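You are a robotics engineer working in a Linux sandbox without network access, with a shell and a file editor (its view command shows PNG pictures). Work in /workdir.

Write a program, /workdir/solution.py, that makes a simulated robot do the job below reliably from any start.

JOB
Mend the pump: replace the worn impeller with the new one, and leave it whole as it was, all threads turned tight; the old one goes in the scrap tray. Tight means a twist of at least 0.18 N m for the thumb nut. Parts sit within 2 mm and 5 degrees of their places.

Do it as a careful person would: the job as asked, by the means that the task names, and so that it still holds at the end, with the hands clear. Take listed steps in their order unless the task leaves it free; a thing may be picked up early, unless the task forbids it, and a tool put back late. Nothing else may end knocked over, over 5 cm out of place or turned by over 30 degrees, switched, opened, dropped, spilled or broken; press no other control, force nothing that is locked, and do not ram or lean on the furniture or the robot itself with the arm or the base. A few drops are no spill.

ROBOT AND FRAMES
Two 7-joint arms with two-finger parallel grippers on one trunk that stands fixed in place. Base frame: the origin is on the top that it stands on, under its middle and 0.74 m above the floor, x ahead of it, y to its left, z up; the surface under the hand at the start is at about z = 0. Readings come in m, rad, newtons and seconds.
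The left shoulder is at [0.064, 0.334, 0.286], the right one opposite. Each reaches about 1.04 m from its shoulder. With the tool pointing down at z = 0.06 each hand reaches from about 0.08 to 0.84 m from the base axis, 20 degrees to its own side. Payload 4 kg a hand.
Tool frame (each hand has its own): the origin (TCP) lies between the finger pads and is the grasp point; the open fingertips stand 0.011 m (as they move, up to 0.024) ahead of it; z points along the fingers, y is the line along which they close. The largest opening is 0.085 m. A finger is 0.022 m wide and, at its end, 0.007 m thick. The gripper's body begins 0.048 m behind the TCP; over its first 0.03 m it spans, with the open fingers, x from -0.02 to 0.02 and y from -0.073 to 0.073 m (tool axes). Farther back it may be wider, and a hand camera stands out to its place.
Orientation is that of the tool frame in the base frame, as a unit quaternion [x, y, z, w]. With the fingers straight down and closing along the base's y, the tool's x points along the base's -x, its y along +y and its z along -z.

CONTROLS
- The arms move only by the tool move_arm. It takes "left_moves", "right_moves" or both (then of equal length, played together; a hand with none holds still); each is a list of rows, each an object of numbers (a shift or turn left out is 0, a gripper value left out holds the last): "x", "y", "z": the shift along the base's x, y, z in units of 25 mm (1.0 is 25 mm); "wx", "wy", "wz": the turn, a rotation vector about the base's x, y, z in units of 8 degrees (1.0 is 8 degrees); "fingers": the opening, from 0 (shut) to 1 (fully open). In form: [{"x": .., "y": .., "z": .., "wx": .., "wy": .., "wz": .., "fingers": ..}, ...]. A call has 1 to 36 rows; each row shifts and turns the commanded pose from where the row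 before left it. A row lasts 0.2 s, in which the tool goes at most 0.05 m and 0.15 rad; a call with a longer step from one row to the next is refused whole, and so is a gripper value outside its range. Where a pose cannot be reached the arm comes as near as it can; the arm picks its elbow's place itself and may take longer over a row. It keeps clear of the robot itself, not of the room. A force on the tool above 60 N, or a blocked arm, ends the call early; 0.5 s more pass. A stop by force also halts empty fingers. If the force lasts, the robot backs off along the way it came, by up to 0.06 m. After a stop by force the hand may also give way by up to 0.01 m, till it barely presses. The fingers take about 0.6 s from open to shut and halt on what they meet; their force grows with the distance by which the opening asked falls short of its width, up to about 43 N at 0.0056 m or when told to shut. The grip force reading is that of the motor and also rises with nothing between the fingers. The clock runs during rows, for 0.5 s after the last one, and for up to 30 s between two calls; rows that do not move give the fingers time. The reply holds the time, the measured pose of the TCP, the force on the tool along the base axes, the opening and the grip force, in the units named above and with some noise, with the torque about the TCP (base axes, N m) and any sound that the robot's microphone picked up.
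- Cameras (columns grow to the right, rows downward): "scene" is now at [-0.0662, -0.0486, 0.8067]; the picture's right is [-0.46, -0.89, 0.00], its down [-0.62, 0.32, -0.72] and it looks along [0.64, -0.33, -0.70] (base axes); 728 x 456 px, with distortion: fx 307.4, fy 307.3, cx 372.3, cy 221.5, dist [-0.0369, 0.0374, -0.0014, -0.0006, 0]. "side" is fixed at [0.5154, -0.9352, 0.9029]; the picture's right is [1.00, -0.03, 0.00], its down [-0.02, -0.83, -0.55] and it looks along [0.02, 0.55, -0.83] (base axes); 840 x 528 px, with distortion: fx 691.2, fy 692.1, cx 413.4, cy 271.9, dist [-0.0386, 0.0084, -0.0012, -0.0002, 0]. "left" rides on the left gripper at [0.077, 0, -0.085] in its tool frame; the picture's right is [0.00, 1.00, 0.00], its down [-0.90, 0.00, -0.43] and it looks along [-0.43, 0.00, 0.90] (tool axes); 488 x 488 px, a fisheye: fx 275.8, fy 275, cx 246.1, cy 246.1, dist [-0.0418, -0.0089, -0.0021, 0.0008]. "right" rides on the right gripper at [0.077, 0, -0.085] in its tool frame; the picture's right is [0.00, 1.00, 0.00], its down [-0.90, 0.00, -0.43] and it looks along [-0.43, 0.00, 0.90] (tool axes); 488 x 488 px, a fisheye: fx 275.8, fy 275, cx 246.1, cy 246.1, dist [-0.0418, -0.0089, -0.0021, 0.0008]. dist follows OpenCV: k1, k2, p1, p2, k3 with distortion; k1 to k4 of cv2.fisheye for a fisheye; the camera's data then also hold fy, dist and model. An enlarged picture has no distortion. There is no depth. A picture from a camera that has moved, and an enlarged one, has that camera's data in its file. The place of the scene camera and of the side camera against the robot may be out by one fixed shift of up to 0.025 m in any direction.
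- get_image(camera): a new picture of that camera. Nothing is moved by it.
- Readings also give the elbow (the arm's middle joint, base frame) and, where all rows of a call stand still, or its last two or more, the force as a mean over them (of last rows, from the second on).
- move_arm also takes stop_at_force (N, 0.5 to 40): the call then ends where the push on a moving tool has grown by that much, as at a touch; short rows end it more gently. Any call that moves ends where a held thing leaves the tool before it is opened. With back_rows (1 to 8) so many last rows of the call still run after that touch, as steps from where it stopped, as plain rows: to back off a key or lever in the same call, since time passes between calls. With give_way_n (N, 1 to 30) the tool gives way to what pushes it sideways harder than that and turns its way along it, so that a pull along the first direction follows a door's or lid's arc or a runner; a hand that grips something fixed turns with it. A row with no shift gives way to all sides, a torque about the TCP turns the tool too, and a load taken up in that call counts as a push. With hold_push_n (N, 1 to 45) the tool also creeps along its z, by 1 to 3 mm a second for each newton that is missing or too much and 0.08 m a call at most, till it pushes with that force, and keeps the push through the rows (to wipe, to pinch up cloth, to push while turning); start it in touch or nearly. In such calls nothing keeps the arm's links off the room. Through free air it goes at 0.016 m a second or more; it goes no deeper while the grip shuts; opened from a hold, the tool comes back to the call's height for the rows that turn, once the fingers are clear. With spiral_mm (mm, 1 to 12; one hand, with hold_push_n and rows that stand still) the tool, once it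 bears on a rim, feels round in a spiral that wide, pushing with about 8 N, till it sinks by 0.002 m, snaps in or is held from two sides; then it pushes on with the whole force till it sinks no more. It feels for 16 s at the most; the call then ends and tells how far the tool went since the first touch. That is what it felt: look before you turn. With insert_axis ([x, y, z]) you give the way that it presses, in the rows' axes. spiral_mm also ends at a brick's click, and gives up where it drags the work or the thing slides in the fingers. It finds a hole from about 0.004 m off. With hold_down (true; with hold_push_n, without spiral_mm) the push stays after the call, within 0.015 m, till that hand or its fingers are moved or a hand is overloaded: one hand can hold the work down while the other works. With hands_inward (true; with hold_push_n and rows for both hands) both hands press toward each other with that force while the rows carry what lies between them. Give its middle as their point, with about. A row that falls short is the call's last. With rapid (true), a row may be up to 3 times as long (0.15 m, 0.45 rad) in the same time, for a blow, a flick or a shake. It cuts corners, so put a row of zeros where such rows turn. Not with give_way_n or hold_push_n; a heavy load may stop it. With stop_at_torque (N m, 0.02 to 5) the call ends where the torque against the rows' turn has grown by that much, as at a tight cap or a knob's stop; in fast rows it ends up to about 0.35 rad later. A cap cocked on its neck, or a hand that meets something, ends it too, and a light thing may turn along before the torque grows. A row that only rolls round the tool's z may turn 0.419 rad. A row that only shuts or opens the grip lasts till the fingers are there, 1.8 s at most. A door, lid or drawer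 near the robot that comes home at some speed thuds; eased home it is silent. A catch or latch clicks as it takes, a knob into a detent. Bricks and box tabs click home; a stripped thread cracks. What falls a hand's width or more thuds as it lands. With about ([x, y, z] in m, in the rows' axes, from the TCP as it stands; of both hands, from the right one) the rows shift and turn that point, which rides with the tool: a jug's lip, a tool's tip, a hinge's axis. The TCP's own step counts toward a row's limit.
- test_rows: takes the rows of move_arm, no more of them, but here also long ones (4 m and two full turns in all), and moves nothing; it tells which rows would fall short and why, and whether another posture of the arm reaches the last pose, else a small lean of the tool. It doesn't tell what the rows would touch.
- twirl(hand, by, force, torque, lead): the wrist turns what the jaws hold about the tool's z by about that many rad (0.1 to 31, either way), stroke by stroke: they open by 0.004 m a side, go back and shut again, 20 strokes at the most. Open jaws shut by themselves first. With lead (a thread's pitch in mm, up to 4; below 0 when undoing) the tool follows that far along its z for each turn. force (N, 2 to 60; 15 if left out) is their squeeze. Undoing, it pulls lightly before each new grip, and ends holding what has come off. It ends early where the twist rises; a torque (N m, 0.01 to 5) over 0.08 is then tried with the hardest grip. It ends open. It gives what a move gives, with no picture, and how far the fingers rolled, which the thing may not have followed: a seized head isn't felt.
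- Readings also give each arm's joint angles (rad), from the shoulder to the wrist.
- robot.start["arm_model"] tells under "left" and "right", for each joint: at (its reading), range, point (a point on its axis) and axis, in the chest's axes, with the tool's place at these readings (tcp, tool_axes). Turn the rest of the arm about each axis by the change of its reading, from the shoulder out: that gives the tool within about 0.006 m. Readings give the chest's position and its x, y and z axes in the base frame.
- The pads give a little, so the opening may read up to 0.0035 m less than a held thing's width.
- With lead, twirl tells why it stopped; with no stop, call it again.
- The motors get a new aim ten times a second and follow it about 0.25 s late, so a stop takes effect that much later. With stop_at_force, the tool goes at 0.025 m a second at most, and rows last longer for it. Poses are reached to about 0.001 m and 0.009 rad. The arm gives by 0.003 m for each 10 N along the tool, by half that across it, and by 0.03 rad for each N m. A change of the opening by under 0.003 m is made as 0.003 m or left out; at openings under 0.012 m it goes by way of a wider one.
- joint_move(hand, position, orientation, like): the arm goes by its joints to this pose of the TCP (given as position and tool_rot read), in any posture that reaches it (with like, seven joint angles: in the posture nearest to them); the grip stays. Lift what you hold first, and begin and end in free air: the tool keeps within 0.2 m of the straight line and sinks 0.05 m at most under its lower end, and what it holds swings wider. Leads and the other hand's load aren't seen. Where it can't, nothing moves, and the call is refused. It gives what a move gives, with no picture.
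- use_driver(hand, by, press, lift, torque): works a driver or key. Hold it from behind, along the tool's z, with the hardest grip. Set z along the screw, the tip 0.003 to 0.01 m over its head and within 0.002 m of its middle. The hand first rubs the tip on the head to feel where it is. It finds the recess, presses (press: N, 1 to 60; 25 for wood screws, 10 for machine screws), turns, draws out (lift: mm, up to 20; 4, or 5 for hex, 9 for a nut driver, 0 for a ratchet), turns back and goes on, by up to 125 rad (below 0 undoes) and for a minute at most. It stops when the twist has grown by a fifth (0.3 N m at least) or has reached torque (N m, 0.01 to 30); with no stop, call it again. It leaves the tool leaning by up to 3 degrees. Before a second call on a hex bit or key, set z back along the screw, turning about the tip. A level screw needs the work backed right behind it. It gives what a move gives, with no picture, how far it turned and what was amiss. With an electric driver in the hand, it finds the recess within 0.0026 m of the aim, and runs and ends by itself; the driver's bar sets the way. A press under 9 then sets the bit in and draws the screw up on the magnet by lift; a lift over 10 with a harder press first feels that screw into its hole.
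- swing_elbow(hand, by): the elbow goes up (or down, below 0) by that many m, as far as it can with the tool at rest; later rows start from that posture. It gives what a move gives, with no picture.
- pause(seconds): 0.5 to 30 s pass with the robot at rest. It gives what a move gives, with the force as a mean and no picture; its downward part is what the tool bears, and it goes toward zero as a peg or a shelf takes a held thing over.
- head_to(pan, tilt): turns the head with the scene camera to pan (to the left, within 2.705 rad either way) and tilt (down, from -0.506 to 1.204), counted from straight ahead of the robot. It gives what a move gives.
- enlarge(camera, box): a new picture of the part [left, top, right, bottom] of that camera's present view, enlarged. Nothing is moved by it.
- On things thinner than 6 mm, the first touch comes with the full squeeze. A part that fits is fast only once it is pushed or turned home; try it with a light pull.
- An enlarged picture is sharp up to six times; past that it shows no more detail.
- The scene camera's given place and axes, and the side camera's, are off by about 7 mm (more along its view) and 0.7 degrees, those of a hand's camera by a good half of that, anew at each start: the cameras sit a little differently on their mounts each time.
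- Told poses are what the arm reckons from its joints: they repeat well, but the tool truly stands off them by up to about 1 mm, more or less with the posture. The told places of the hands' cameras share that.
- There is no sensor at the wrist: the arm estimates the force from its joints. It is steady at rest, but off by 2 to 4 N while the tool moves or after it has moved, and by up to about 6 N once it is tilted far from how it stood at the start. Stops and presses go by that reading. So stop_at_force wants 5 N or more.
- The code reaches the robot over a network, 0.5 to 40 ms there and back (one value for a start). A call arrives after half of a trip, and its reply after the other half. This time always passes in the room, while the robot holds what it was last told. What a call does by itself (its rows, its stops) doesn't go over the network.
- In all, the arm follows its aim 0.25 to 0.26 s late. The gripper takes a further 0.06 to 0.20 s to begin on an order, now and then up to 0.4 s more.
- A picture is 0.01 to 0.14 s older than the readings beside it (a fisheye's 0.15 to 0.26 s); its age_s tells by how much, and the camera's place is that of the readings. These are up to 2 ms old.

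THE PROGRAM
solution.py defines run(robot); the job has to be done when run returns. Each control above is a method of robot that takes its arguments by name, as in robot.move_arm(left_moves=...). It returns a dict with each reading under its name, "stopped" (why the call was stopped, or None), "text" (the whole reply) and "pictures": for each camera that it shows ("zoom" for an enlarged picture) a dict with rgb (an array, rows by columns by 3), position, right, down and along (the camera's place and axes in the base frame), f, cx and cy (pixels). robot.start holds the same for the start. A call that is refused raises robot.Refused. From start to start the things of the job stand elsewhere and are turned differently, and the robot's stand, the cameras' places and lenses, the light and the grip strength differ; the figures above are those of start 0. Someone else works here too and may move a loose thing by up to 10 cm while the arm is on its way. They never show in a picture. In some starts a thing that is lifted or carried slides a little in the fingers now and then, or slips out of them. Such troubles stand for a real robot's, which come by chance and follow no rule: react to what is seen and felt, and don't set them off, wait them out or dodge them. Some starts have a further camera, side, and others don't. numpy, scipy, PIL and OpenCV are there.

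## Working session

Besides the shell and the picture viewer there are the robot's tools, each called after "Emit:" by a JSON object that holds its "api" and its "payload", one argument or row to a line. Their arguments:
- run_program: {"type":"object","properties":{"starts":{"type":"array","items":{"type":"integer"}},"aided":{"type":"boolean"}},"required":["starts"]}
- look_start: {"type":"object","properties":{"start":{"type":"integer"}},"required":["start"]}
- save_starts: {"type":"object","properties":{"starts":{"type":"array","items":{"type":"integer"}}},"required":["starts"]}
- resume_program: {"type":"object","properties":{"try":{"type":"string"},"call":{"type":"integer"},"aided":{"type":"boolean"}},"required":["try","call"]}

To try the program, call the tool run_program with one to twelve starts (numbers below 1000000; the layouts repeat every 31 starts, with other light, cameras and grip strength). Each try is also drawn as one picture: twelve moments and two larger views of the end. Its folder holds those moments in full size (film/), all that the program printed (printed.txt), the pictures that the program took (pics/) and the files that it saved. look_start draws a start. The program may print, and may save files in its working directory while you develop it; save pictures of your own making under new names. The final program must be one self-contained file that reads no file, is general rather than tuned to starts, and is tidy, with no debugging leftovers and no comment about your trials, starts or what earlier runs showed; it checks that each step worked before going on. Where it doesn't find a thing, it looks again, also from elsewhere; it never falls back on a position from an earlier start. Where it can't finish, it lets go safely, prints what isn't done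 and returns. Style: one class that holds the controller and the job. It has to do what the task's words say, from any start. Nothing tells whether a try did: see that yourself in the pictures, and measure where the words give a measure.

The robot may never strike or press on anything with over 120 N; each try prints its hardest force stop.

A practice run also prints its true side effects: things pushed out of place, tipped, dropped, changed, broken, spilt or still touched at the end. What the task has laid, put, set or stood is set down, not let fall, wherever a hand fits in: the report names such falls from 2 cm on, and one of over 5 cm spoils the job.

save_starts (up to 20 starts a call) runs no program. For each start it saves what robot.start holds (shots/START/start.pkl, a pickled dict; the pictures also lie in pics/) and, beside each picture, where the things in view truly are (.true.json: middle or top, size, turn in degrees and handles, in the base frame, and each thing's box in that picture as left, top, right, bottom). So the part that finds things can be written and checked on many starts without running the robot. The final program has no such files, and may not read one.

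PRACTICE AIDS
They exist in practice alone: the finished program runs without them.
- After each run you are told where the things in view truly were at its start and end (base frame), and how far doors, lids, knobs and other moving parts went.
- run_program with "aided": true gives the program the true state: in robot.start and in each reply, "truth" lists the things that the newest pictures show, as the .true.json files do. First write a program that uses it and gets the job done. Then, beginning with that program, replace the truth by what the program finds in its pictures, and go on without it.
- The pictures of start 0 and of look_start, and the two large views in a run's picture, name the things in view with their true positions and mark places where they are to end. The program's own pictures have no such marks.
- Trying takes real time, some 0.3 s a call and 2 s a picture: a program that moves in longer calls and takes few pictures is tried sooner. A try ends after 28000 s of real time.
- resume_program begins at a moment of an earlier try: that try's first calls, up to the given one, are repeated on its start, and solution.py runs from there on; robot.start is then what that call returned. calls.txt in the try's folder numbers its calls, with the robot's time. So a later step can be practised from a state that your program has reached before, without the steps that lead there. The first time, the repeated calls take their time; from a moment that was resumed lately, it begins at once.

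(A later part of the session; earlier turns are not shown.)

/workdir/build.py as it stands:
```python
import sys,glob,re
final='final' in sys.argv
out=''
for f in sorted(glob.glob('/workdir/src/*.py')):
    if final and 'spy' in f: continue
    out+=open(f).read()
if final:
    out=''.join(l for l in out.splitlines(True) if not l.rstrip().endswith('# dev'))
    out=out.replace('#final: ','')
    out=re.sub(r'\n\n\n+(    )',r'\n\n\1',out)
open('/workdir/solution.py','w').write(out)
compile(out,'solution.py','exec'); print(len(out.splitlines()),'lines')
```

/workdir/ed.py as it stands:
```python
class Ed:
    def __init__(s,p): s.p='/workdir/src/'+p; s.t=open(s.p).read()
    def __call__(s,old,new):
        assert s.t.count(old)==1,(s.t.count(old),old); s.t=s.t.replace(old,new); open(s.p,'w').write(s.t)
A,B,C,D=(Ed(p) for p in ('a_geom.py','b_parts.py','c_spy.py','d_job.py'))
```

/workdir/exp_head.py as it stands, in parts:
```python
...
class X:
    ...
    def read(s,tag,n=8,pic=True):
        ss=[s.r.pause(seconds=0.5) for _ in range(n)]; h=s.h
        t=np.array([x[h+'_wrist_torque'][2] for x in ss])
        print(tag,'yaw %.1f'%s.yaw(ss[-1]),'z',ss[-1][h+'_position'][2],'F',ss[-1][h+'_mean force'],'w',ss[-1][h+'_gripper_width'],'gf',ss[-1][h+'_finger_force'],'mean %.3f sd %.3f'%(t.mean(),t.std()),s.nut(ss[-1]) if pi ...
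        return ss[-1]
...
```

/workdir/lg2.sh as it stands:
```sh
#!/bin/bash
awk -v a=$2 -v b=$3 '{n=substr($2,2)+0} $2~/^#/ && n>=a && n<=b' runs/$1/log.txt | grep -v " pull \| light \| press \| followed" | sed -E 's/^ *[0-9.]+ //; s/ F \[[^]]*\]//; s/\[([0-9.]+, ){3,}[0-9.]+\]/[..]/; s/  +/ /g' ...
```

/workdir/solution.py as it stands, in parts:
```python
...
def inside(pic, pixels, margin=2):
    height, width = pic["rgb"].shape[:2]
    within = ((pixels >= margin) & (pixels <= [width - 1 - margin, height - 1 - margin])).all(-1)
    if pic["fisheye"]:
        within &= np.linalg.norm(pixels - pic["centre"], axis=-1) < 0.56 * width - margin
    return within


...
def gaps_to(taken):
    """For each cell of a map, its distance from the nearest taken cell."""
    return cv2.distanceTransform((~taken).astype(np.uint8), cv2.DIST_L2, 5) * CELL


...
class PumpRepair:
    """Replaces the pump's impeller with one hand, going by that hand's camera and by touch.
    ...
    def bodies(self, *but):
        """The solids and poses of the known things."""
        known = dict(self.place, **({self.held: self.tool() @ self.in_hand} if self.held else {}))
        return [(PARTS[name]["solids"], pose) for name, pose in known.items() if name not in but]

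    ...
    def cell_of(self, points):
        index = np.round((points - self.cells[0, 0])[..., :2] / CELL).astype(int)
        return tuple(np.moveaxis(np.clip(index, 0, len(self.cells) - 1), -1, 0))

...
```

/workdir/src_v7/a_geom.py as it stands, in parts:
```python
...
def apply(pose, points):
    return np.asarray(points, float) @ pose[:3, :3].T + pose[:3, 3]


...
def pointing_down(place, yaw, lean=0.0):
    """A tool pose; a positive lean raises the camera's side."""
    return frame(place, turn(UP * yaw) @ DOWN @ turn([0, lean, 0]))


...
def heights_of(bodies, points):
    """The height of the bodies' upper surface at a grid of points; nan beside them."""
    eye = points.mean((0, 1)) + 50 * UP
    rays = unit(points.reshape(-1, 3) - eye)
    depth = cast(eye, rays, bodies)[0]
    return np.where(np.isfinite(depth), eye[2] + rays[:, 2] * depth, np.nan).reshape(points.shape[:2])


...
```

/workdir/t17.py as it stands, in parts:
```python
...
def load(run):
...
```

View /workdir/runs/054_start26/film.png

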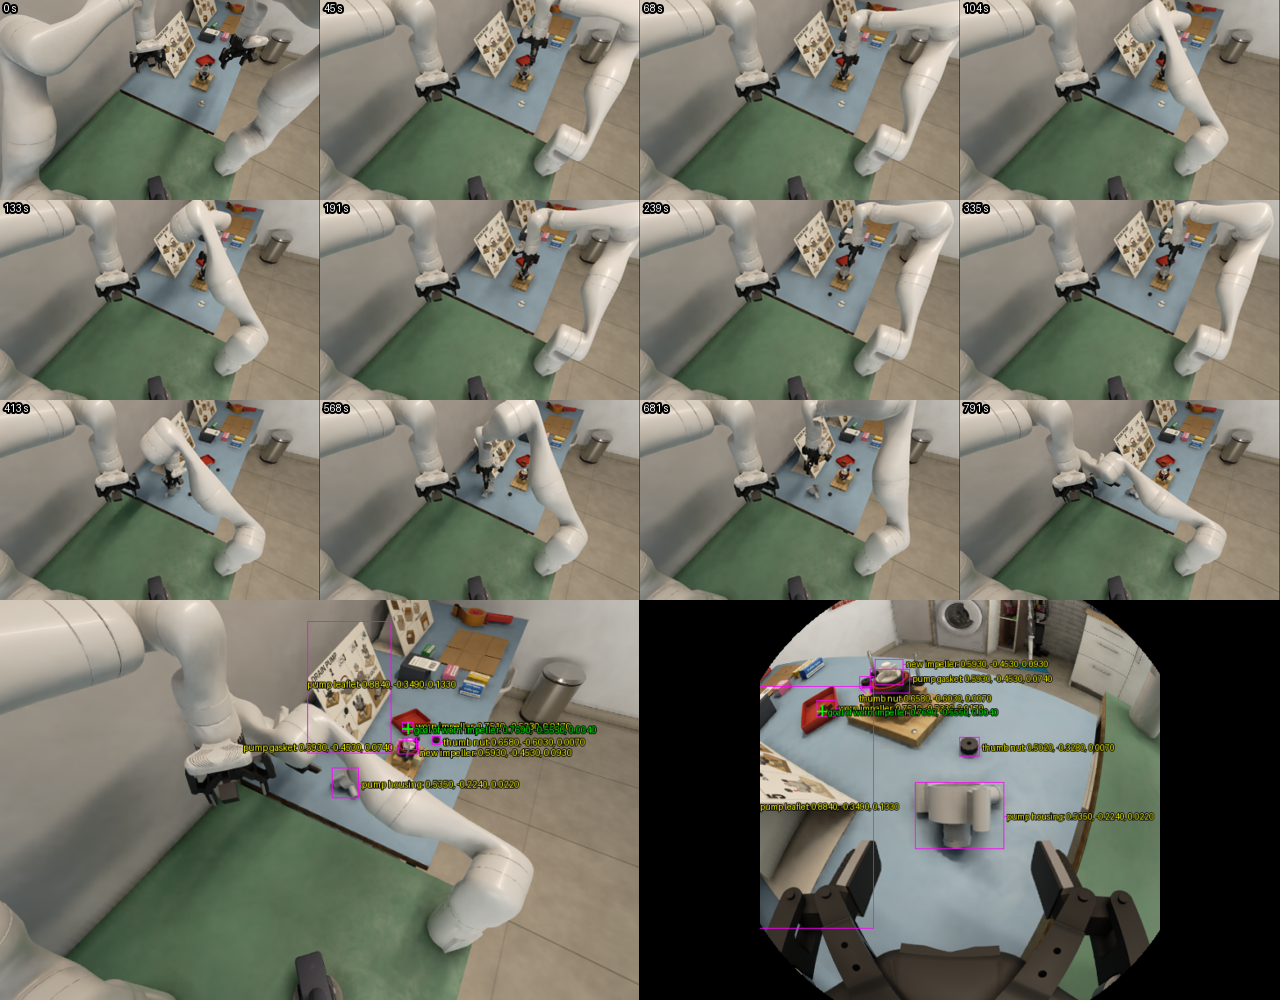

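```bash
cd /workdir && sed -n 1,32p src/a_geom.py && cat src/b_parts.py
```

```text
"""Mends the pump: nuts and housing off, worn impeller into the tray, new one on, housing and nuts back, nuts tight.

Each thing is a model made of convex solids. It is found by sliding renderings over a picture of the hand's camera and
measured by fitting its edges to an enlarged one, just before it is gripped and again after it is set down.
"""
from contextlib import suppress
from functools import lru_cache
from itertools import product

import cv2
import numpy as np
from scipy.spatial import ConvexHull
from scipy.spatial.transform import Rotation

MM = 0.001
CELL = 4 * MM
UP = np.array([0.0, 0.0, 1.0])
DOWN = np.diag([-1.0, 1.0, -1.0])


# ---------------------------------------------------------------- frames

def turn(vector):
    """The rotation matrix of a rotation vector."""
    return Rotation.from_rotvec(np.asarray(vector, float)).as_matrix()


def turn_of(matrix):
    """The rotation vector of a rotation matrix."""
    return Rotation.from_matrix(matrix).as_rotvec()




# ---------------------------------------------------------------- the things of the job (mm)
# The pump's frame has its origin on the table under the shaft, x along the board and y along the outlet.

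WOOD, BLACK, GREY, RED = (143, 117, 81), (43, 41, 39), (133, 132, 130), (144, 45, 34)
CREAM, BROWN, STEEL, HOLE = (169, 165, 152), (112, 72, 38), (150, 148, 145), (22, 22, 22)
BRASS = (190, 140, 25)
STUDS = ((-50, -13.4), (50, -13.4))


def pump_solids():
    parts = [solid(block((-85, 85), (-55, 55), (0, 16)), WOOD),
             solid(block((-21, 21), (-51, -20), (19, 51)), (168, 157, 118)),
             solid(block((-32, 32), (-22, 22), (16, 50)), (60, 57, 54), marks=False),
             solid(drum((34, 66), (34, 72)), BLACK),
             solid(drum((30, 72), (30, 75)), RED),
             solid(drum((26, 74), (26, 75.05)), HOLE),
             solid(drum((25, 74), (25, 79)), BLACK, marks=False),
             solid(drum((6, 78), (6, 80), sides=20), STEEL),
             solid(drum((2.5, 78), (2.5, 93.2), (1.7, 94), sides=16), STEEL)]
    for x, y in STUDS:
        parts += [solid(block((0.64 * x, 0.98 * x), (-30, 30), (16, 49)), WOOD),
                  solid(block((0, x), (y - 7, y + 7), (66, 72)), BLACK),
                  solid(drum((7.5, 66), (7.5, 75), at=(x, y), sides=20), BLACK),
                  solid(drum((3, 74), (3, 122), (2, 123), at=(x, y), sides=16), STEEL)]
    return parts


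def housing_solids():
    parts = [solid(drum((29.1, 0), (29.1, 34)), GREY),
             solid(drum((14, 30), (14, 64)), GREY),
             solid(drum((15, 56), (15, 60)), GREY),
             solid(drum((11.5, 60), (11.5, 64.05)), HOLE),
             solid(drum((26, -0.05), (26, 4)), (95, 95, 95)),
             solid(drum((10.5, 20), (10.5, 61), at=(0, -17), sides=24) @ turn([-np.pi / 2, 0, 0]).T, GREY)]
    for x, y in STUDS:
        parts += [solid(drum((7.5, 0), (7.5, 34), at=(x, y), sides=24), GREY),
                  solid(drum((3.5, -0.05), (3.5, 34.05), at=(x, y), sides=16), HOLE),
                  solid(spun(block((0.5 * x, 0.94 * x), (-1.5, 1.5), (4, 33.9)), -0.3 * x), GREY)]
    return parts


def nut_solids():
    ridge = np.vstack([spun(block((-r, r), (0,), (3, 14)), angle) for r, angle in ((12.1, -15), (13, 0), (12.1, 15))])
    return ([solid(spun(ridge, angle), BLACK) for angle in range(0, 180, 30)]
            + [solid(drum((8, 0), (8, 3.5), sides=24), BRASS), solid(drum((3.2, -0.05), (3.2, 14.05), sides=12), HOLE)])


def impeller_solids(colour):
    return ([solid(drum((20, 0), (20, 3)), colour), solid(drum((7, 1), (7, 25), sides=24), colour)]
            + [solid(spun(block((-20, 20), (-1.2, 1.2), (1, 14.4)), angle), colour) for angle in (0, 90)])


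def tray_solids():
    parts = [solid(block((-57, 57), (-42, 42), (0, 4)), RED, marks=False)]
    for thick, angle in product((0.1, 3), (0, 180)):
        parts += [solid(spun(wall, angle), RED, marks=thick < 1) for wall in
                  (block((-56, 56), (44.5 - thick, 44.5), (0, 25)), block((59.5 - thick, 59.5), (-41, 41), (0, 25)))]
    return parts


def finger_reach(width):
    """How far the fingertips stand ahead of the TCP at this opening."""
    return 0.024 - 0.013 * (width / 0.085) ** 2


@lru_cache
def gripper_solids(width):
    """The gripper with its camera and wrist, in the tool frame."""
    half, tip = width / 2 / MM, finger_reach(width) / MM
    pad = block((-11.3, 11.3), (half, half + 7.8), (tip - 38, tip + 0.3))
    link = np.vstack([block((-8, 8), (half + 5, half + 11), (tip - 12,)),
                      block((-15, 15), (half + 1, half + 30), (tip - 48,)),
                      block((-15, 15), (40, 58 + 0.35 * half), (-80,))])
    knuckle = np.vstack([block((-20, 20), (half + 1, half + 14), (tip - 41,)), block((-20, 20), (5, 20), (-80,))])
    shapes = [spun(shape, angle) for shape in (pad, link, knuckle) for angle in (0, 180)]
    shapes += [np.vstack([block((-20, 20), (-38, 38), (-48,)), drum((40, -110), (48, -300), sides=12)]),
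               block((40, 105), (-22, 22), (-125, -89)), block((-62, -30), (-20, 20), (-130, -83)),
               block((-65, 85), (-50, 50), (-185, -130))]
    return [solid(shape, BLACK, marks=False) for shape in shapes]


@lru_cache
def gripper_points(width):
    """Points along the gripper's edges and all over the side of it that faces ahead, in the tool frame."""
    points = grid(np.zeros(3), 5 * MM, 22)
    points[..., 2] = heights_of([(gripper_solids(width), np.eye(4))], points)
    return np.vstack([points[np.isfinite(points[..., 2])], skin(gripper_solids(width))])


def resting(solids, tilt, side, yaws):
    """The poses of a body that lies on the table, tilted by so many degrees with that side of it on top."""
    up = spun(turn([0, np.radians(tilt), 0]) @ UP, side)
    axes = swing(up, UP) if tilt < 180 else DOWN
    points = corners(solids) @ axes.T
    middle = axes @ UP * corners(solids)[:, 2].max() / 2
    return [level((0, 0, 0), yaw) @ frame(-np.r_[middle[:2], points[:, 2].min()], axes) for yaw in np.radians(yaws)]


def part(solids, yaws, seat=(0, 0, 0), grip=0, holds=((0, 0, 0),), spins=(0,), tipped=(), waist=0):
    """What is known of a thing.

    yaws: those to search for; seat: its place on the pump; grip: the TCP's height over its foot;
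    holds: its round stretches (from, to, width), the usual one first; spins: turns about its axis that a
    fit starts from; tipped: (tilt, side) of the ways in which it may lie on the table after a fall;
    waist: the height about which it looks much the same when it is turned over.
    """
    points, sides = corners(solids), range(0, 360, 30) if len(yaws) > 1 else (0,)
    return dict(solids=solids, seat=level(np.array(seat) * MM), grip=grip * MM, holds=np.array(holds) * MM,
                width=holds[0][2] * MM, spins=np.radians(spins), upright=resting(solids, 0, 0, yaws),
                tipped=[pose for tilt, side in tipped
                        for pose in resting(solids, tilt, side, range(0, 360, 20) if tilt < 180 else yaws)],
                propped=[pose for tilt, side in product(range(25, 180, 26), sides)
                         for pose in resting(solids, tilt, side, range(0, 360, 20))],
                turned_over=frame(UP * 2 * waist * MM, DOWN), height=points[:, 2].max(),
                radius=np.linalg.norm(points[:, :2], axis=1).max())


NUTS = ("first nut", "second nut")
PARTS = {"pump": part(pump_solids(), range(0, 360, 20)),
         "tray": part(tray_solids(), range(0, 180, 15)),
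         "housing": part(housing_solids(), range(0, 360, 15), (0, 0, 75), 60, ((38, 64, 28), (2, 32, 58)),
                         (0, 8, -8),
                         tipped=((128, -39), (128, -141), (90, -33), (90, -147), (90, 90), (117, 90), (145, 30),
                                 (145, 150), (180, 0)), waist=17),
         **{name: part(impeller_solids(colour), (0,), (0, 0, 80), 39.5, ((15, 25, 14), (0, 3, 40)), (0, 30, 60),
                       tipped=((127, 45), (90, 0), (180, 0)), waist=7)
            for name, colour in (("worn impeller", BROWN), ("new impeller", CREAM))},
         **{name: part(nut_solids(), (0,), (*stud, 109), 24.8, ((3, 14, 25.5),), (0, 10, 20),
                       tipped=((90, 15), (180, 0)), waist=8.5)
            for name, stud in zip(NUTS, STUDS)}}
WHOLE = joined([(PARTS[name]["solids"], PARTS[name]["seat"] @ level((0, 0, 0), np.radians(15) * (name in NUTS)))
                for name in ("pump", "housing", *NUTS)])
PITCH = 1 * MM
THREAD = 6 * MM
LOBE = np.radians(30)
ON_THE_FLAT = ("upright", "tipped")
LEANS = np.radians(np.arange(-36, 55, 9))


def middle_of(name, pose):
    return apply(pose, UP * PARTS[name]["height"] / 2)


def boss_on_top(name, pose, pic):
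    """Whether a nut that lies flat shows a bright ring on top: the brass boss of its underside, however it glints."""
    if name not in NUTS or abs(pose[2, 2]) < 0.98:
        return False
    rings = (middle_of(name, pose) + MM * drum((radius, 7)) for radius in (6, 10.5))
    inner, outer = (np.median(sample(pic["rgb"], project(pic, ring)[None]).mean(2)) + 40 for ring in rings)
    return inner > 1.5 * outer


def righting(axis):
    """The tool's lean that brings a held thing with this axis (in the tool frame) nearest to upright, and the rest."""
    angle = np.arctan2(axis[0], -axis[2])
    lean = np.clip(angle, LEANS[0], LEANS[-1])
    return lean, abs(angle - lean)


def leaning_grasps(name, pose):
    """Ways to grip a thing however it lies, as (tool pose, width).

    First come those that hold well and from which the thing can be set down nearest to upright.
    """
    kind, axis = PARTS[name], pose[:3, 2]
    points = apply(pose, skin(kind["solids"]))
    yaws = np.arctan2(axis[1], axis[0]) + np.radians(range(0, 360, 20))
    offsets = np.array(list(product(range(-12, 13), (0,), range(0, 14)))) * MM
    found = []
    for (low, high, width), yaw, lean in product(kind["holds"], yaws, LEANS):
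        axes = pointing_down((0, 0, 0), yaw, lean)[:3, :3]
        askew, (lean_after, rest) = abs(axis @ axes[:, 1]), righting(axis @ axes)
        if askew > 0.42:
            continue
        up_after = axes @ pointing_down((0, 0, 0), 0, lean_after)[2, :3]
        line, across = apply(pose, np.outer(np.linspace(low, high, 9), UP)), np.cross(axis, axes[:, 1]) * 3 * MM
        tips = line[4] + offsets @ axes.T
        touched = (np.vstack([line - across, line + across]) - tips[:, None]) @ axes
        covered = ((np.abs(touched[..., 0]) < 10.5 * MM) & (touched[..., 2] < -0.5 * MM)).mean(1)
        free, free_after = (tips @ up - 11 * MM * abs(np.sin(tilt)) - (points @ up).min()
                            for up, tilt in ((UP, lean), (up_after, lean_after)))
        merit = (covered + 20 * np.minimum(offsets[:, 2], 7 * MM) - 10 * np.abs(offsets[:, 0]) - 8 * askew ** 2
                 + 150 * np.minimum(free_after - MM / 2, 0) - 3 * max(rest, 0.3) - 0.3 * (abs(lean) + abs(lean_after)))
        local = (points - line[4]) @ axes
        beside = local[np.abs(np.abs(local[:, 1]) - width / 2 - 8 * MM) < 6.5 * MM] - offsets[:, None]
        blocked = ((np.abs(beside[..., 0]) < 12 * MM) & (beside[..., 2] < MM / 2)).any(1)
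        usable = np.flatnonzero((covered > 0.35) & (free > MM) & (free_after > -3 * MM) & ~blocked)
        chosen = []
        for i in usable[np.argsort(-merit[usable])]:
            if all(norm(offsets[i] - offsets[other]) > 3.5 * MM for other in chosen):
                chosen.append(i)
        found += [(merit[i], frame(tips[i] - axes[:, 2] * finger_reach(width), axes), width) for i in chosen]
    return [(grasp, width) for _, grasp, width in sorted(found, key=lambda option: -option[0])]


def squared(name, pose):
    """How a thing at this pose in the tool frame sits once the pads have squared it up between them."""
    middle, axis = middle_of(name, pose), pose[:3, 2]
    return frame(middle * [1, 0, 1], swing(axis, unit(axis * [1, 0, 1]))) @ shifted(pose, -middle)


def settled(name, pose, floor):
    """The pose in which a thing comes to rest that is let go like this, just above a floor."""
    if tilt_of(pose) < 0.8:
        return frame(np.r_[middle_of(name, pose)[:2], floor], swing(pose[:3, 2], UP) @ pose[:3, :3])
    return shifted(pose, UP * (floor - lowest(PARTS[name]["solids"], pose)))
```

```bash
cd /workdir && cat > /tmp/m.py <<'EOF'
import pickle,sys,numpy as np,cv2
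sys.path.insert(0,'/workdir')
import solution as S
index,count,saved=pickle.load(open('/tmp/s_res.pkl','rb'))
j=S.PumpRepair.__new__(S.PumpRepair); j.__dict__.update(saved)
im=np.zeros((*j.free.shape,3),np.uint8); im[j.free]=(0,160,0); im[j.foreign]=(0,0,200)
im[np.isfinite(S.heights_of(j.bodies(),j.cells))]=(255,255,255)
g=S.pointing_down((0.56,-0.156,0.0825),np.radians(74),np.radians(54))
w=S.apply(g,j.wrist); print(j.wrist,w,j.shoulder, j.cells[0,0], j.cells[-1,-1])
for p,c in ((g[:3,3],(255,0,0)),(w,(255,255,0))):
    a,b=j.cell_of(p); cv2.circle(im,(int(b),int(a)),4,c,-1)
cv2.imwrite('v/m.png',cv2.resize(im[::-1,::-1],None,fx=2,fy=2,interpolation=0))
EOF
python3 /tmp/m.py; grep -n "def pointing_down" -A8 src/a_geom.py; grep -n "def gaps_to" -A6 src/a_geom.py; grep -n "def grid" -A8 src/a_geom.py
```

```text
[-0.         -0.         -0.30950234] [0.62901757 0.08469287 0.26442091] [ 0.0605 -0.3352  0.2859] [ 0.09318029 -0.95424322  0.00000227] [1.09318029 0.04575678 0.00000227]
64:def pointing_down(place, yaw, lean=0.0):
65-    """A tool pose; a positive lean raises the camera's side."""
66-    return frame(place, turn(UP * yaw) @ DOWN @ turn([0, lean, 0]))
67-
68-
69-def between(start, end):
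70-    """The shift and the rotation vector that lead from one pose to another."""
71-    return (end - start)[:3, 3], turn_of(end[:3, :3] @ start[:3, :3].T)
72-
422:def gaps_to(taken):
423-    """For each cell of a map, its distance from the nearest taken cell."""
424-    return cv2.distanceTransform((~taken).astype(np.uint8), cv2.DIST_L2, 5) * CELL
425-
426-
427-def light_on(pic, solids, pose):
428-    """How much brighter than its model a body shows in a picture, for red, green and blue."""
400:def grid(middle, cell, count):
401-    """A level square of (2 * count + 1)^2 points; the first index runs along x."""
402-    x, y = np.mgrid[-count:count + 1, -count:count + 1] * cell
403-    return middle + np.dstack([x, y, 0 * x])
404-
405-
406-def colours_at(pic, points, others):
407-    """The picture's colours at a grid of points, and where these are in view and not hidden by known bodies."""
408-    eye, flat = pic["pose"][:3, 3], points.reshape(-1, 3)
```

View /workdir/v/m.png

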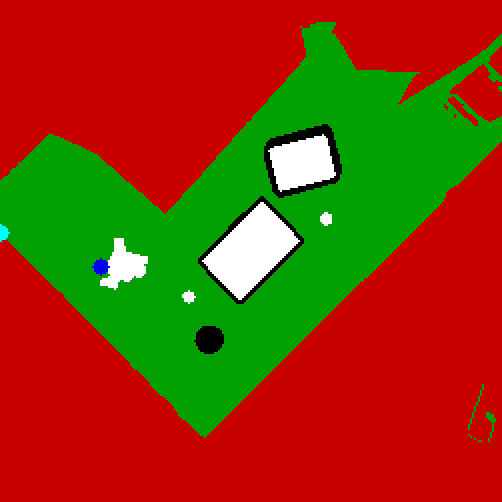

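```bash
cd /workdir && cat > /tmp/e.py <<'EOF'
from ed import *
D('''        self.cells = self.free = self.foreign = None
''','''        self.cells = self.free = self.foreign = self.bounds = None
''')
D('''        self.free, self.foreign = bare, (shown | beyond) & ~bare
''','''        self.free, self.foreign = bare, (shown | beyond) & ~bare
        spanned = np.vstack([self.cells[gaps_to(~bare) > 0.02], self.shoulder, self.shoulder * [1, -1, 1]])
        self.bounds = ConvexHull(spanned[:, :2]).equations
''')
D('''    def clearance(self, room, pose, width):
        """How far the gripper, open or shut on this width, stays from everything at this pose and just behind it."""
''','''    def inside(self, point):
        """How far a point lies within the outline round the bare table and the shoulders, where no wall can be."""
        return -(self.bounds @ np.r_[point[:2], 1]).max()

    def clearance(self, room, pose, width):
        """How far the gripper, open or shut on this width, stays from everything at this pose and just behind it."""
        if self.inside(apply(pose, self.wrist)) < min(self.inside(pose[:3, 3]) - 0.02, 0.07):
            return 0.0
''')
EOF
PYTHONPATH=. python3 /tmp/e.py && python3 build.py && cat > /tmp/mk2.py <<'EOF'
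import pickle,sys,numpy as np
sys.path.insert(0,'/workdir')
import solution as S
from scipy.spatial import ConvexHull
f=sys.argv[1]
index,count,saved=pickle.load(open(f,'rb'))
sp=np.vstack([saved['cells'][S.gaps_to(~saved['free'])>0.02],saved['shoulder'],saved['shoulder']*[1,-1,1]])
saved['bounds']=ConvexHull(sp[:,:2]).equations
pickle.dump((index,count,saved),open('/tmp/s_res.pkl','wb'))
j=S.PumpRepair.__new__(S.PumpRepair); j.__dict__.update(saved)
print(j.inside(np.array([0.629,0.085,0])), j.inside(np.array([0.56,-0.156,0])))
EOF
python3 /tmp/mk2.py /tmp/s_res.pkl
```

```text
1804 lines
-0.0003442735342561454 0.24801377287489074
```

Emit:
{"api": "resume_program", "payload": {
  "try": "053_start26",
  "call": 418,
  "aided": true
}}

```text
start 26: the program ran to its end; ended at 1074 s after 351 calls; force stops 0; side effects: none; picture: runs/055_start26/film.png
truly, at the start (base frame, m): pump gasket middle [0.593, -0.453, 0.074], turned -45.0 degrees; pump housing middle [0.605, -0.442, 0.107], turned -45.0 degrees; new impeller middle [0.416, -0.371, 0.013], turned 134.0 degrees; thumb nut middle [0.549, -0.427, 0.116], turned -45.0 degrees; thumb nut middle [0.619, -0.498, 0.116], turned -45.0 degrees; scrap tray top [0.768, -0.555, 0.004], turned -76.0 degrees
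truly, at the end (base frame, m): pump gasket middle [0.593, -0.453, 0.074], turned -45.0 degrees; pump housing middle [0.605, -0.442, 0.107], turned -45.0 degrees; new impeller middle [0.593, -0.453, 0.093], turned 134.0 degrees; thumb nut middle [0.549, -0.427, 0.116], turned 77.0 degrees; thumb nut middle [0.619, -0.498, 0.116], turned -92.0 degrees; worn impeller middle [0.751, -0.533, 0.017], turned -46.0 degrees; scrap tray top [0.769, -0.555, 0.004], turned -76.0 degrees; scrap tray middle [0.769, -0.555, 0.013], turned -76.0 degrees; pump leaflet middle [0.884, -0.349, 0.133], turned -41.0 degrees
#427 LEANING housing; #460 LEANING housing
```

```bash
cd /workdir && rm -rf src_v8 && cp -r src src_v8 && grep -n "bounds\|rolled" src/d_job.py && ./lg2.sh 055_start26 419 520 170 | head -40 && echo '{"per_step":1,"rate":0.035,"parts":["housing","impeller"]}' > drops.json && python3 build.py
```

```text
17:        self.cells = self.free = self.foreign = self.bounds = None
108:    def roll_between(self, start, target, rolled=0.0):
111:        `rolled` is the roll on the way to the first pose. Near the table a small roll is never made the long way round.
115:        wound = self.winding * self.reading("joint angles")[6] + rolled
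204:        rows, pose, rolled = [], self.aim, 0.0
206:            by = self.roll_between(pose, goal, rolled)
209:            pose, rolled = goal, rolled + by
465:        self.bounds = ConvexHull(spanned[:, :2]).equations
489:        return -(self.bounds @ np.r_[point[:2], 1]).max()
#419 grasp housing 0 60.73 | [ 565.9 -190.2 97.1] yaw 75 w 69.7 j7 -1.841 el [ 0.31 -0.2 0.6 ] 
#425 sight housing [[-209.4 171.7 50. ] tilt 127.9 yaw -100.2] 0.82 [..] | [ 560.8 -211.1 213. ] yaw 45 w 85.1 j7 -2.321 el [ 0.26 -0.21 0.63] 
#426 test [-105.22, 36.0] every row is in reach | [ 560.8 -211.1 213. ] yaw 45 w 85.1 j7 -2.321 el [ 0.26 -0.21 0.63] 
#427 LEANING housing 0.03 36.0 12.0 8424 | [ 560.8 -211.1 213. ] yaw 45 w 85.1 j7 -2.321 el [ 0.26 -0.21 0.63] 
#431 ELBOW | [ 542.8 -277.4 178.8] yaw -105 w 85.1 j7 1.915 el [ 0.26 -0.45 0.64] 
#435 grip housing | [ 553.7 -237. 28.2] yaw -105 w 27.6 j7 2.114 el [ 0.36 -0.48 0.55] 
#437 test [-75.28, 36.0] every row is in reach | [ 553.5 -237.3 48.4] yaw -105 w 27.6 j7 2.086 el [ 0.35 -0.47 0.56] 
#443 held housing [56.74, -0.0, 13.97] -> [54.57, 0.41, 13.76] [-57.28, 0.08] 0.64 | [ 580.5 -225.6 118.7] yaw -75 w 27.6 j7 2.075 el [ 0.37 -0.43 0.55] 
#445 under 22 0 | [ 580.4 -225.6 118.7] yaw -75 w 27.6 j7 2.075 el [ 0.37 -0.43 0.55] 
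#447 touch [0.66, 0.15, -1.3] | [ 580.2 -224.1 28.4] yaw -75 w 27.6 j7 2.149 el [ 0.41 -0.44 0.5 ] stopped in row 14 (right hand): the force on the tool changed by as muc
#451 sight housing [[-217.7 179.4 50. ] tilt 126.8 yaw -70.4] 0.68 [..] | [ 586.3 -249.4 64.5] yaw -75 w 39.6 j7 2.135 el [ 0.39 -0.45 0.51] 
#451 grasp housing 0 82.36 | [ 586.3 -249.4 64.5] yaw -75 w 39.6 j7 2.135 el [ 0.39 -0.45 0.51] 
#458 sight housing [[-215.4 179.1 50.6] tilt 128.3 yaw -70.7] 0.8 [..] | [ 573.4 -197.9 212.6] yaw 45 w 85.1 j7 -2.175 el [ 0.27 -0.15 0.6 ] 
#459 test [103.96, -36.0] every row is in reach | [ 573.4 -197.9 212.6] yaw 45 w 85.1 j7 -2.175 el [ 0.27 -0.15 0.6 ] 
#460 LEANING housing 0.03 -36.0 12.0 8424 | [ 573.4 -197.9 212.6] yaw 45 w 85.1 j7 -2.175 el [ 0.27 -0.15 0.6 ] 
#467 grip housing | [ 581. -228.2 27.1] yaw 104 w 27.6 j7 -0.84 el [ 0.41 -0.4 0.51] 
#469 test [-105.28, 54.0] every row is in reach | [ 580.9 -228. 48. ] yaw 104 w 27.6 j7 -0.86 el [ 0.4 -0.4 0.52] 
#476 held housing [-57.73, 0.0, 13.11] -> [-58.78, 0.25, 12.42] [57.23, 0.22] 0.73 | [ 561. -206.7 166.9] yaw -105 w 27.6 j7 0.653 el [ 0.29 -0.68 0.32] 
#478 under 0 0 | [ 561. -206.7 166.8] yaw -105 w 27.6 j7 0.653 el [ 0.29 -0.68 0.32] 
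#480 touch [-1.39, -0.34, -3.52] | [ 560.6 -206.2 77.9] yaw -105 w 27.6 j7 0.717 el [ 0.29 -0.68 0.26] stopped in row 15 (right hand): the force on the tool changed by as
#484 sight housing [[-195.3 148.7 -0.1] tilt 0.2 yaw 74.3] 0.87 [0.87] | [ 551.5 -241.6 104.4] yaw -105 w 39.6 j7 0.778 el [ 0.26 -0.7 0.27] 
#484 grasp housing 0 119.06 | [ 551.5 -241.6 104.4] yaw -105 w 39.6 j7 0.778 el [ 0.26 -0.7 0.27] 
#486 ELBOW | [ 551.6 -241.1 183.2] yaw -105 w 39.6 j7 2.217 el [ 0.28 -0.51 0.6 ] 
#492 sight housing [[-194.4 149.1 0. ] tilt 0.2 yaw 74.0] 0.94 [0.94] | [ 561.8 -211.2 105.1] yaw 119 w 42.3 j7 -0.873 el [ 0.3 -0.16 0.59] 
#496 grip housing | [ 562.6 -211.4 60.1] yaw 119 w 28.1 j7 -0.84 el [ 0.32 -0.16 0.57] 
#503 seat [[ 1. 0.3 75. ] tilt 0.0 yaw -0.1] 0.85 | [ 594. -454.6 208. ] yaw 44 w 28.1 j7 -1.581 el [ 0.37 -0.24 0.55] 
#505 held housing [-0.33, -0.0, 60.09] -> [-0.43, -0.58, 59.46] [-0.06, 0.38] 0.87 | [ 594. -454.6 208. ] yaw 44 w 28.1 j7 -1.581 el [ 0.37 -0.24 0.55] 
#509 before [-0.22, -0.55, 50.78] [-1.05, 0.28] | [ 593.4 -455.5 185.3] yaw 44 w 28.1 j7 -1.562 el [ 0.38 -0.24 0.55] 
#510 touch [-0.02, -0.75, 0.48] | [ 593.6 -455.7 135. ] yaw 44 w 28.1 j7 -1.525 el [ 0.39 -0.23 0.53] stopped in row 29 (right hand): the force on the tool changed by as 
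#516 sight housing [[ 1.2 -0. 75.3] tilt 0.1 yaw -0.2] 0.93 [0.93] | [ 593.8 -454.9 178.9] yaw 44 w 38.9 j7 -1.573 el [ 0.38 -0.24 0.55] 
#517 grasp first nut 0 33.6 | [ 593.8 -454.9 178.9] yaw 44 w 38.9 j7 -1.573 el [ 0.38 -0.24 0.55] 
1804 lines
```

Emit:
{"api": "run_program", "payload": {
  "starts": [2,7,12,19,25,30],
  "aided": true
}}

```text
start 2: the program ran to its end; ended at 871 s after 656 calls; force stops 0; side effects: none; picture: runs/056_start2/film.png
truly, at the start (base frame, m): pump gasket middle [0.524, 0.523, 0.074], turned 45.0 degrees; pump housing middle [0.512, 0.534, 0.107], turned 45.0 degrees; new impeller middle [0.412, 0.385, 0.013], turned -32.0 degrees; thumb nut middle [0.498, 0.478, 0.116], turned 45.0 degrees; thumb nut middle [0.568, 0.549, 0.116], turned 45.0 degrees; scrap tray top [0.652, 0.659, 0.004], turned 37.0 degrees; pump leaflet middle [0.288, 0.644, 0.133], turned 49.0 degrees; scrap tray middle [0.652, 0.659, 0.013], turned 37.0 degrees
truly, at the end (base frame, m): pump gasket middle [0.524, 0.523, 0.074], turned 45.0 degrees; pump housing middle [0.512, 0.534, 0.107], turned 45.0 degrees; new impeller middle [0.524, 0.523, 0.093], turned -33.0 degrees; thumb nut middle [0.498, 0.478, 0.116], turned 57.0 degrees; thumb nut middle [0.568, 0.549, 0.116], turned -168.0 degrees; worn impeller middle [0.629, 0.652, 0.017], turned 61.0 degrees; scrap tray top [0.652, 0.659, 0.004], turned 37.0 degrees; scrap tray middle [0.652, 0.659, 0.013], turned 37.0 degrees; pump leaflet middle [0.288, 0.644, 0.133], turned 49.0 degrees
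#323 DROP new impeller; #327 FIND new impeller

start 7: the program ran to its end; ended at 904 s after 650 calls; force stops 0; side effects: none; picture: runs/056_start7/film.png
truly, at the start (base frame, m): pump gasket middle [0.558, -0.418, 0.074], turned -45.0 degrees; pump housing middle [0.569, -0.406, 0.107], turned -45.0 degrees; new impeller middle [0.459, -0.293, 0.013], turned 173.0 degrees; thumb nut middle [0.513, -0.392, 0.116], turned -45.0 degrees; thumb nut middle [0.584, -0.462, 0.116], turned -45.0 degrees; scrap tray top [0.65, -0.611, 0.004], turned -67.0 degrees; pump leaflet middle [0.667, -0.204, 0.133], turned -44.0 degrees
truly, at the end (base frame, m): pump gasket middle [0.558, -0.418, 0.074], turned -45.0 degrees; pump housing middle [0.57, -0.407, 0.107], turned -45.0 degrees; new impeller middle [0.558, -0.418, 0.093], turned 174.0 degrees; thumb nut middle [0.513, -0.392, 0.116], turned -102.0 degrees; thumb nut middle [0.584, -0.462, 0.116], turned -91.0 degrees; worn impeller middle [0.635, -0.594, 0.017], turned 146.0 degrees; scrap tray top [0.65, -0.611, 0.004], turned -67.0 degrees; scrap tray middle [0.65, -0.611, 0.013], turned -67.0 degrees; pump leaflet middle [0.667, -0.204, 0.133], turned -44.0 degrees
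#33 UNFLIP; #286 DROP worn impeller; #290 FIND worn impeller

start 12: the program ran to its end; ended at 896 s after 636 calls; force stops 0; side effects: none; picture: runs/056_start12/film.png
truly, at the start (base frame, m): pump gasket middle [0.558, -0.418, 0.074], turned -45.0 degrees; pump housing middle [0.569, -0.406, 0.107], turned -45.0 degrees; new impeller middle [0.533, -0.564, 0.013], turned -157.0 degrees; thumb nut middle [0.513, -0.392, 0.116], turned -45.0 degrees; thumb nut middle [0.584, -0.462, 0.116], turned -45.0 degrees; scrap tray top [0.687, -0.546, 0.004], turned -53.0 degrees; pump leaflet middle [0.746, -0.247, 0.133], turned -55.0 degrees
truly, at the end (base frame, m): pump gasket middle [0.558, -0.418, 0.074], turned -45.0 degrees; pump housing middle [0.569, -0.407, 0.107], turned -45.0 degrees; new impeller middle [0.558, -0.418, 0.093], turned 74.0 degrees; thumb nut middle [0.513, -0.392, 0.116], turned -96.0 degrees; thumb nut middle [0.584, -0.462, 0.116], turned -91.0 degrees; worn impeller middle [0.671, -0.537, 0.017], turned -46.0 degrees; scrap tray top [0.687, -0.546, 0.004], turned -53.0 degrees; scrap tray middle [0.687, -0.546, 0.013], turned -53.0 degrees; pump leaflet middle [0.746, -0.247, 0.133], turned -55.0 degrees
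#256 DROP housing; #305 DROP new impeller; #315 FIND new impeller

start 19: the program ran to its end; ended at 887 s after 646 calls; force stops 0; side effects: none; picture: runs/056_start19/film.png
truly, at the start (base frame, m): pump gasket middle [0.558, -0.418, 0.074], turned -45.0 degrees; pump housing middle [0.569, -0.406, 0.107], turned -45.0 degrees; new impeller middle [0.453, -0.474, 0.013], turned 72.0 degrees; thumb nut middle [0.513, -0.392, 0.116], turned -45.0 degrees; thumb nut middle [0.584, -0.462, 0.116], turned -45.0 degrees; scrap tray top [0.711, -0.548, 0.004], turned -25.0 degrees; pump leaflet middle [0.829, -0.296, 0.133], turned -42.0 degrees
truly, at the end (base frame, m): pump gasket middle [0.558, -0.418, 0.074], turned -45.0 degrees; pump housing middle [0.57, -0.407, 0.107], turned -45.0 degrees; new impeller middle [0.558, -0.418, 0.093], turned 72.0 degrees; thumb nut middle [0.513, -0.392, 0.116], turned -92.0 degrees; thumb nut middle [0.584, -0.462, 0.116], turned -96.0 degrees; worn impeller middle [0.685, -0.548, 0.017], turned -45.0 degrees; scrap tray top [0.712, -0.548, 0.004], turned -25.0 degrees; scrap tray middle [0.712, -0.548, 0.013], turned -25.0 degrees; pump leaflet middle [0.829, -0.296, 0.133], turned -42.0 degrees
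#255 DROP housing; #371 MISSED first nut; #378 FIND first nut

start 25: the program ran to its end; ended at 983 s after 708 calls; force stops 0; side effects: none; picture: runs/056_start25/film.png
truly, at the start (base frame, m): pump gasket middle [0.523, -0.453, 0.074], turned -45.0 degrees; pump housing middle [0.534, -0.442, 0.107], turned -45.0 degrees; new impeller middle [0.369, -0.437, 0.013], turned -100.0 degrees; thumb nut middle [0.478, -0.427, 0.116], turned -45.0 degrees; thumb nut middle [0.549, -0.498, 0.116], turned -45.0 degrees; scrap tray top [0.706, -0.612, 0.004], turned -42.0 degrees; pump leaflet middle [0.661, -0.208, 0.133], turned -53.0 degrees; scrap tray middle [0.706, -0.612, 0.013], turned -42.0 degrees
truly, at the end (base frame, m): pump gasket middle [0.522, -0.454, 0.074], turned -45.0 degrees; pump housing middle [0.533, -0.442, 0.107], turned -45.0 degrees; new impeller middle [0.523, -0.453, 0.093], turned 92.0 degrees; thumb nut middle [0.478, -0.427, 0.116], turned 80.0 degrees; thumb nut middle [0.549, -0.498, 0.116], turned -92.0 degrees; worn impeller middle [0.685, -0.604, 0.017], turned -45.0 degrees; scrap tray top [0.706, -0.612, 0.004], turned -42.0 degrees; scrap tray middle [0.706, -0.612, 0.013], turned -42.0 degrees; pump leaflet middle [0.661, -0.208, 0.133], turned -53.0 degrees
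#268 DROP housing; #316 DROP new impeller; #320 FIND new impeller; #334 LEANING new impeller; #368 LEANING new impeller

start 30: the program ran to its end; ended at 825 s after 631 calls; force stops 0; side effects: none; picture: runs/056_start30/film.png
truly, at the start (base frame, m): pump gasket middle [0.523, -0.453, 0.074], turned -45.0 degrees; pump housing middle [0.534, -0.442, 0.107], turned -45.0 degrees; new impeller middle [0.421, -0.298, 0.013], turned 50.0 degrees; thumb nut middle [0.478, -0.427, 0.116], turned -45.0 degrees; thumb nut middle [0.549, -0.498, 0.116], turned -45.0 degrees; scrap tray top [0.682, -0.565, 0.004], turned -29.0 degrees; pump leaflet middle [0.677, -0.239, 0.133], turned -29.0 degrees; scrap tray middle [0.682, -0.565, 0.013], turned -29.0 degrees
truly, at the end (base frame, m): pump gasket middle [0.523, -0.453, 0.074], turned -45.0 degrees; pump housing middle [0.534, -0.442, 0.107], turned -45.0 degrees; new impeller middle [0.523, -0.453, 0.093], turned 51.0 degrees; thumb nut middle [0.478, -0.427, 0.116], turned 71.0 degrees; thumb nut middle [0.549, -0.498, 0.116], turned 73.0 degrees; worn impeller middle [0.66, -0.561, 0.017], turned -45.0 degrees; scrap tray top [0.682, -0.565, 0.004], turned -29.0 degrees; scrap tray middle [0.682, -0.565, 0.013], turned -29.0 degrees; pump leaflet middle [0.677, -0.239, 0.133], turned -29.0 degrees
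```

```bash
cd /workdir && echo '{"per_step":0,"rate":0.0,"parts":[]}' > drops.json && python3 build.py final && md5sum solution.py && wc -l solution.py && awk 'length>120{print FILENAME": "FNR": "length}' solution.py; grep -n "dev\b\|Spy\|self.log\|pickle\|open(\|truth\|traceback\|print(\|#final" solution.py; python3 -m pyflakes solution.py 2>&1 | head; python3 - <<'EOF'
import ast,re,collections
src=open('/workdir/solution.py').read()
t=ast.parse(src)
names=[n.name for n in ast.walk(t) if isinstance(n,(ast.FunctionDef,ast.ClassDef))]
names+=[x.id for n in t.body if isinstance(n,ast.Assign) for tg in n.targets for x in ast.walk(tg) if isinstance(x,ast.Name)]
for n in names:
    if len(re.findall(r'\b'+n+r'\b',src))<2: print('unused',n)
for f in ast.walk(t):
    if isinstance(f,ast.FunctionDef):
        st={x.id for x in ast.walk(f) if isinstance(x,ast.Name) and isinstance(x.ctx,ast.Store)}|{a.arg for a in f.args.args}
        ld={x.id for x in ast.walk(f) if isinstance(x,ast.Name) and isinstance(x.ctx,ast.Load)}
        for v in st-ld-{'_','self'}: print('unused local',f.name,v)
print([n.name for n in t.body if isinstance(n,ast.ClassDef)])
EOF
grep -n "#" solution.py
```

```text
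1640 lines
03bc7c52f42b8767ffe3c3fdb50329a7  solution.py
1640 solution.py
1635:            print(f"Stopped: {trouble}. Not done: " + ", ".join(f"{verb} the {name}" for verb, _, name in steps))
python3.13: No module named pyflakes
unused __init__
['PumpRepair']
21:# ---------------------------------------------------------------- frames
106:# ---------------------------------------------------------------- solids
193:# ---------------------------------------------------------------- pictures
252:# ---------------------------------------------------------------- fitting a model's edges to pictures
358:# ---------------------------------------------------------------- searching a picture for a model
490:# ---------------------------------------------------------------- the things of the job (mm)
491:# The pump's frame has its origin on the table under the shaft, x along the board and y along the outlet.
704:    FOUND, SURE = 0.45, 0.72  # how well a model has to fit a picture to count, and to need no second guess
716:    # ------------------------------------------------------------ the arm
892:    # ------------------------------------------------------------ looking
1047:    # ------------------------------------------------------------ getting to know the work place
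1159:    # ------------------------------------------------------------ picking up and setting down
1404:    # ------------------------------------------------------------ turning the nuts
1466:    # ------------------------------------------------------------ the steps of the job
1585:    # ------------------------------------------------------------ the job
```

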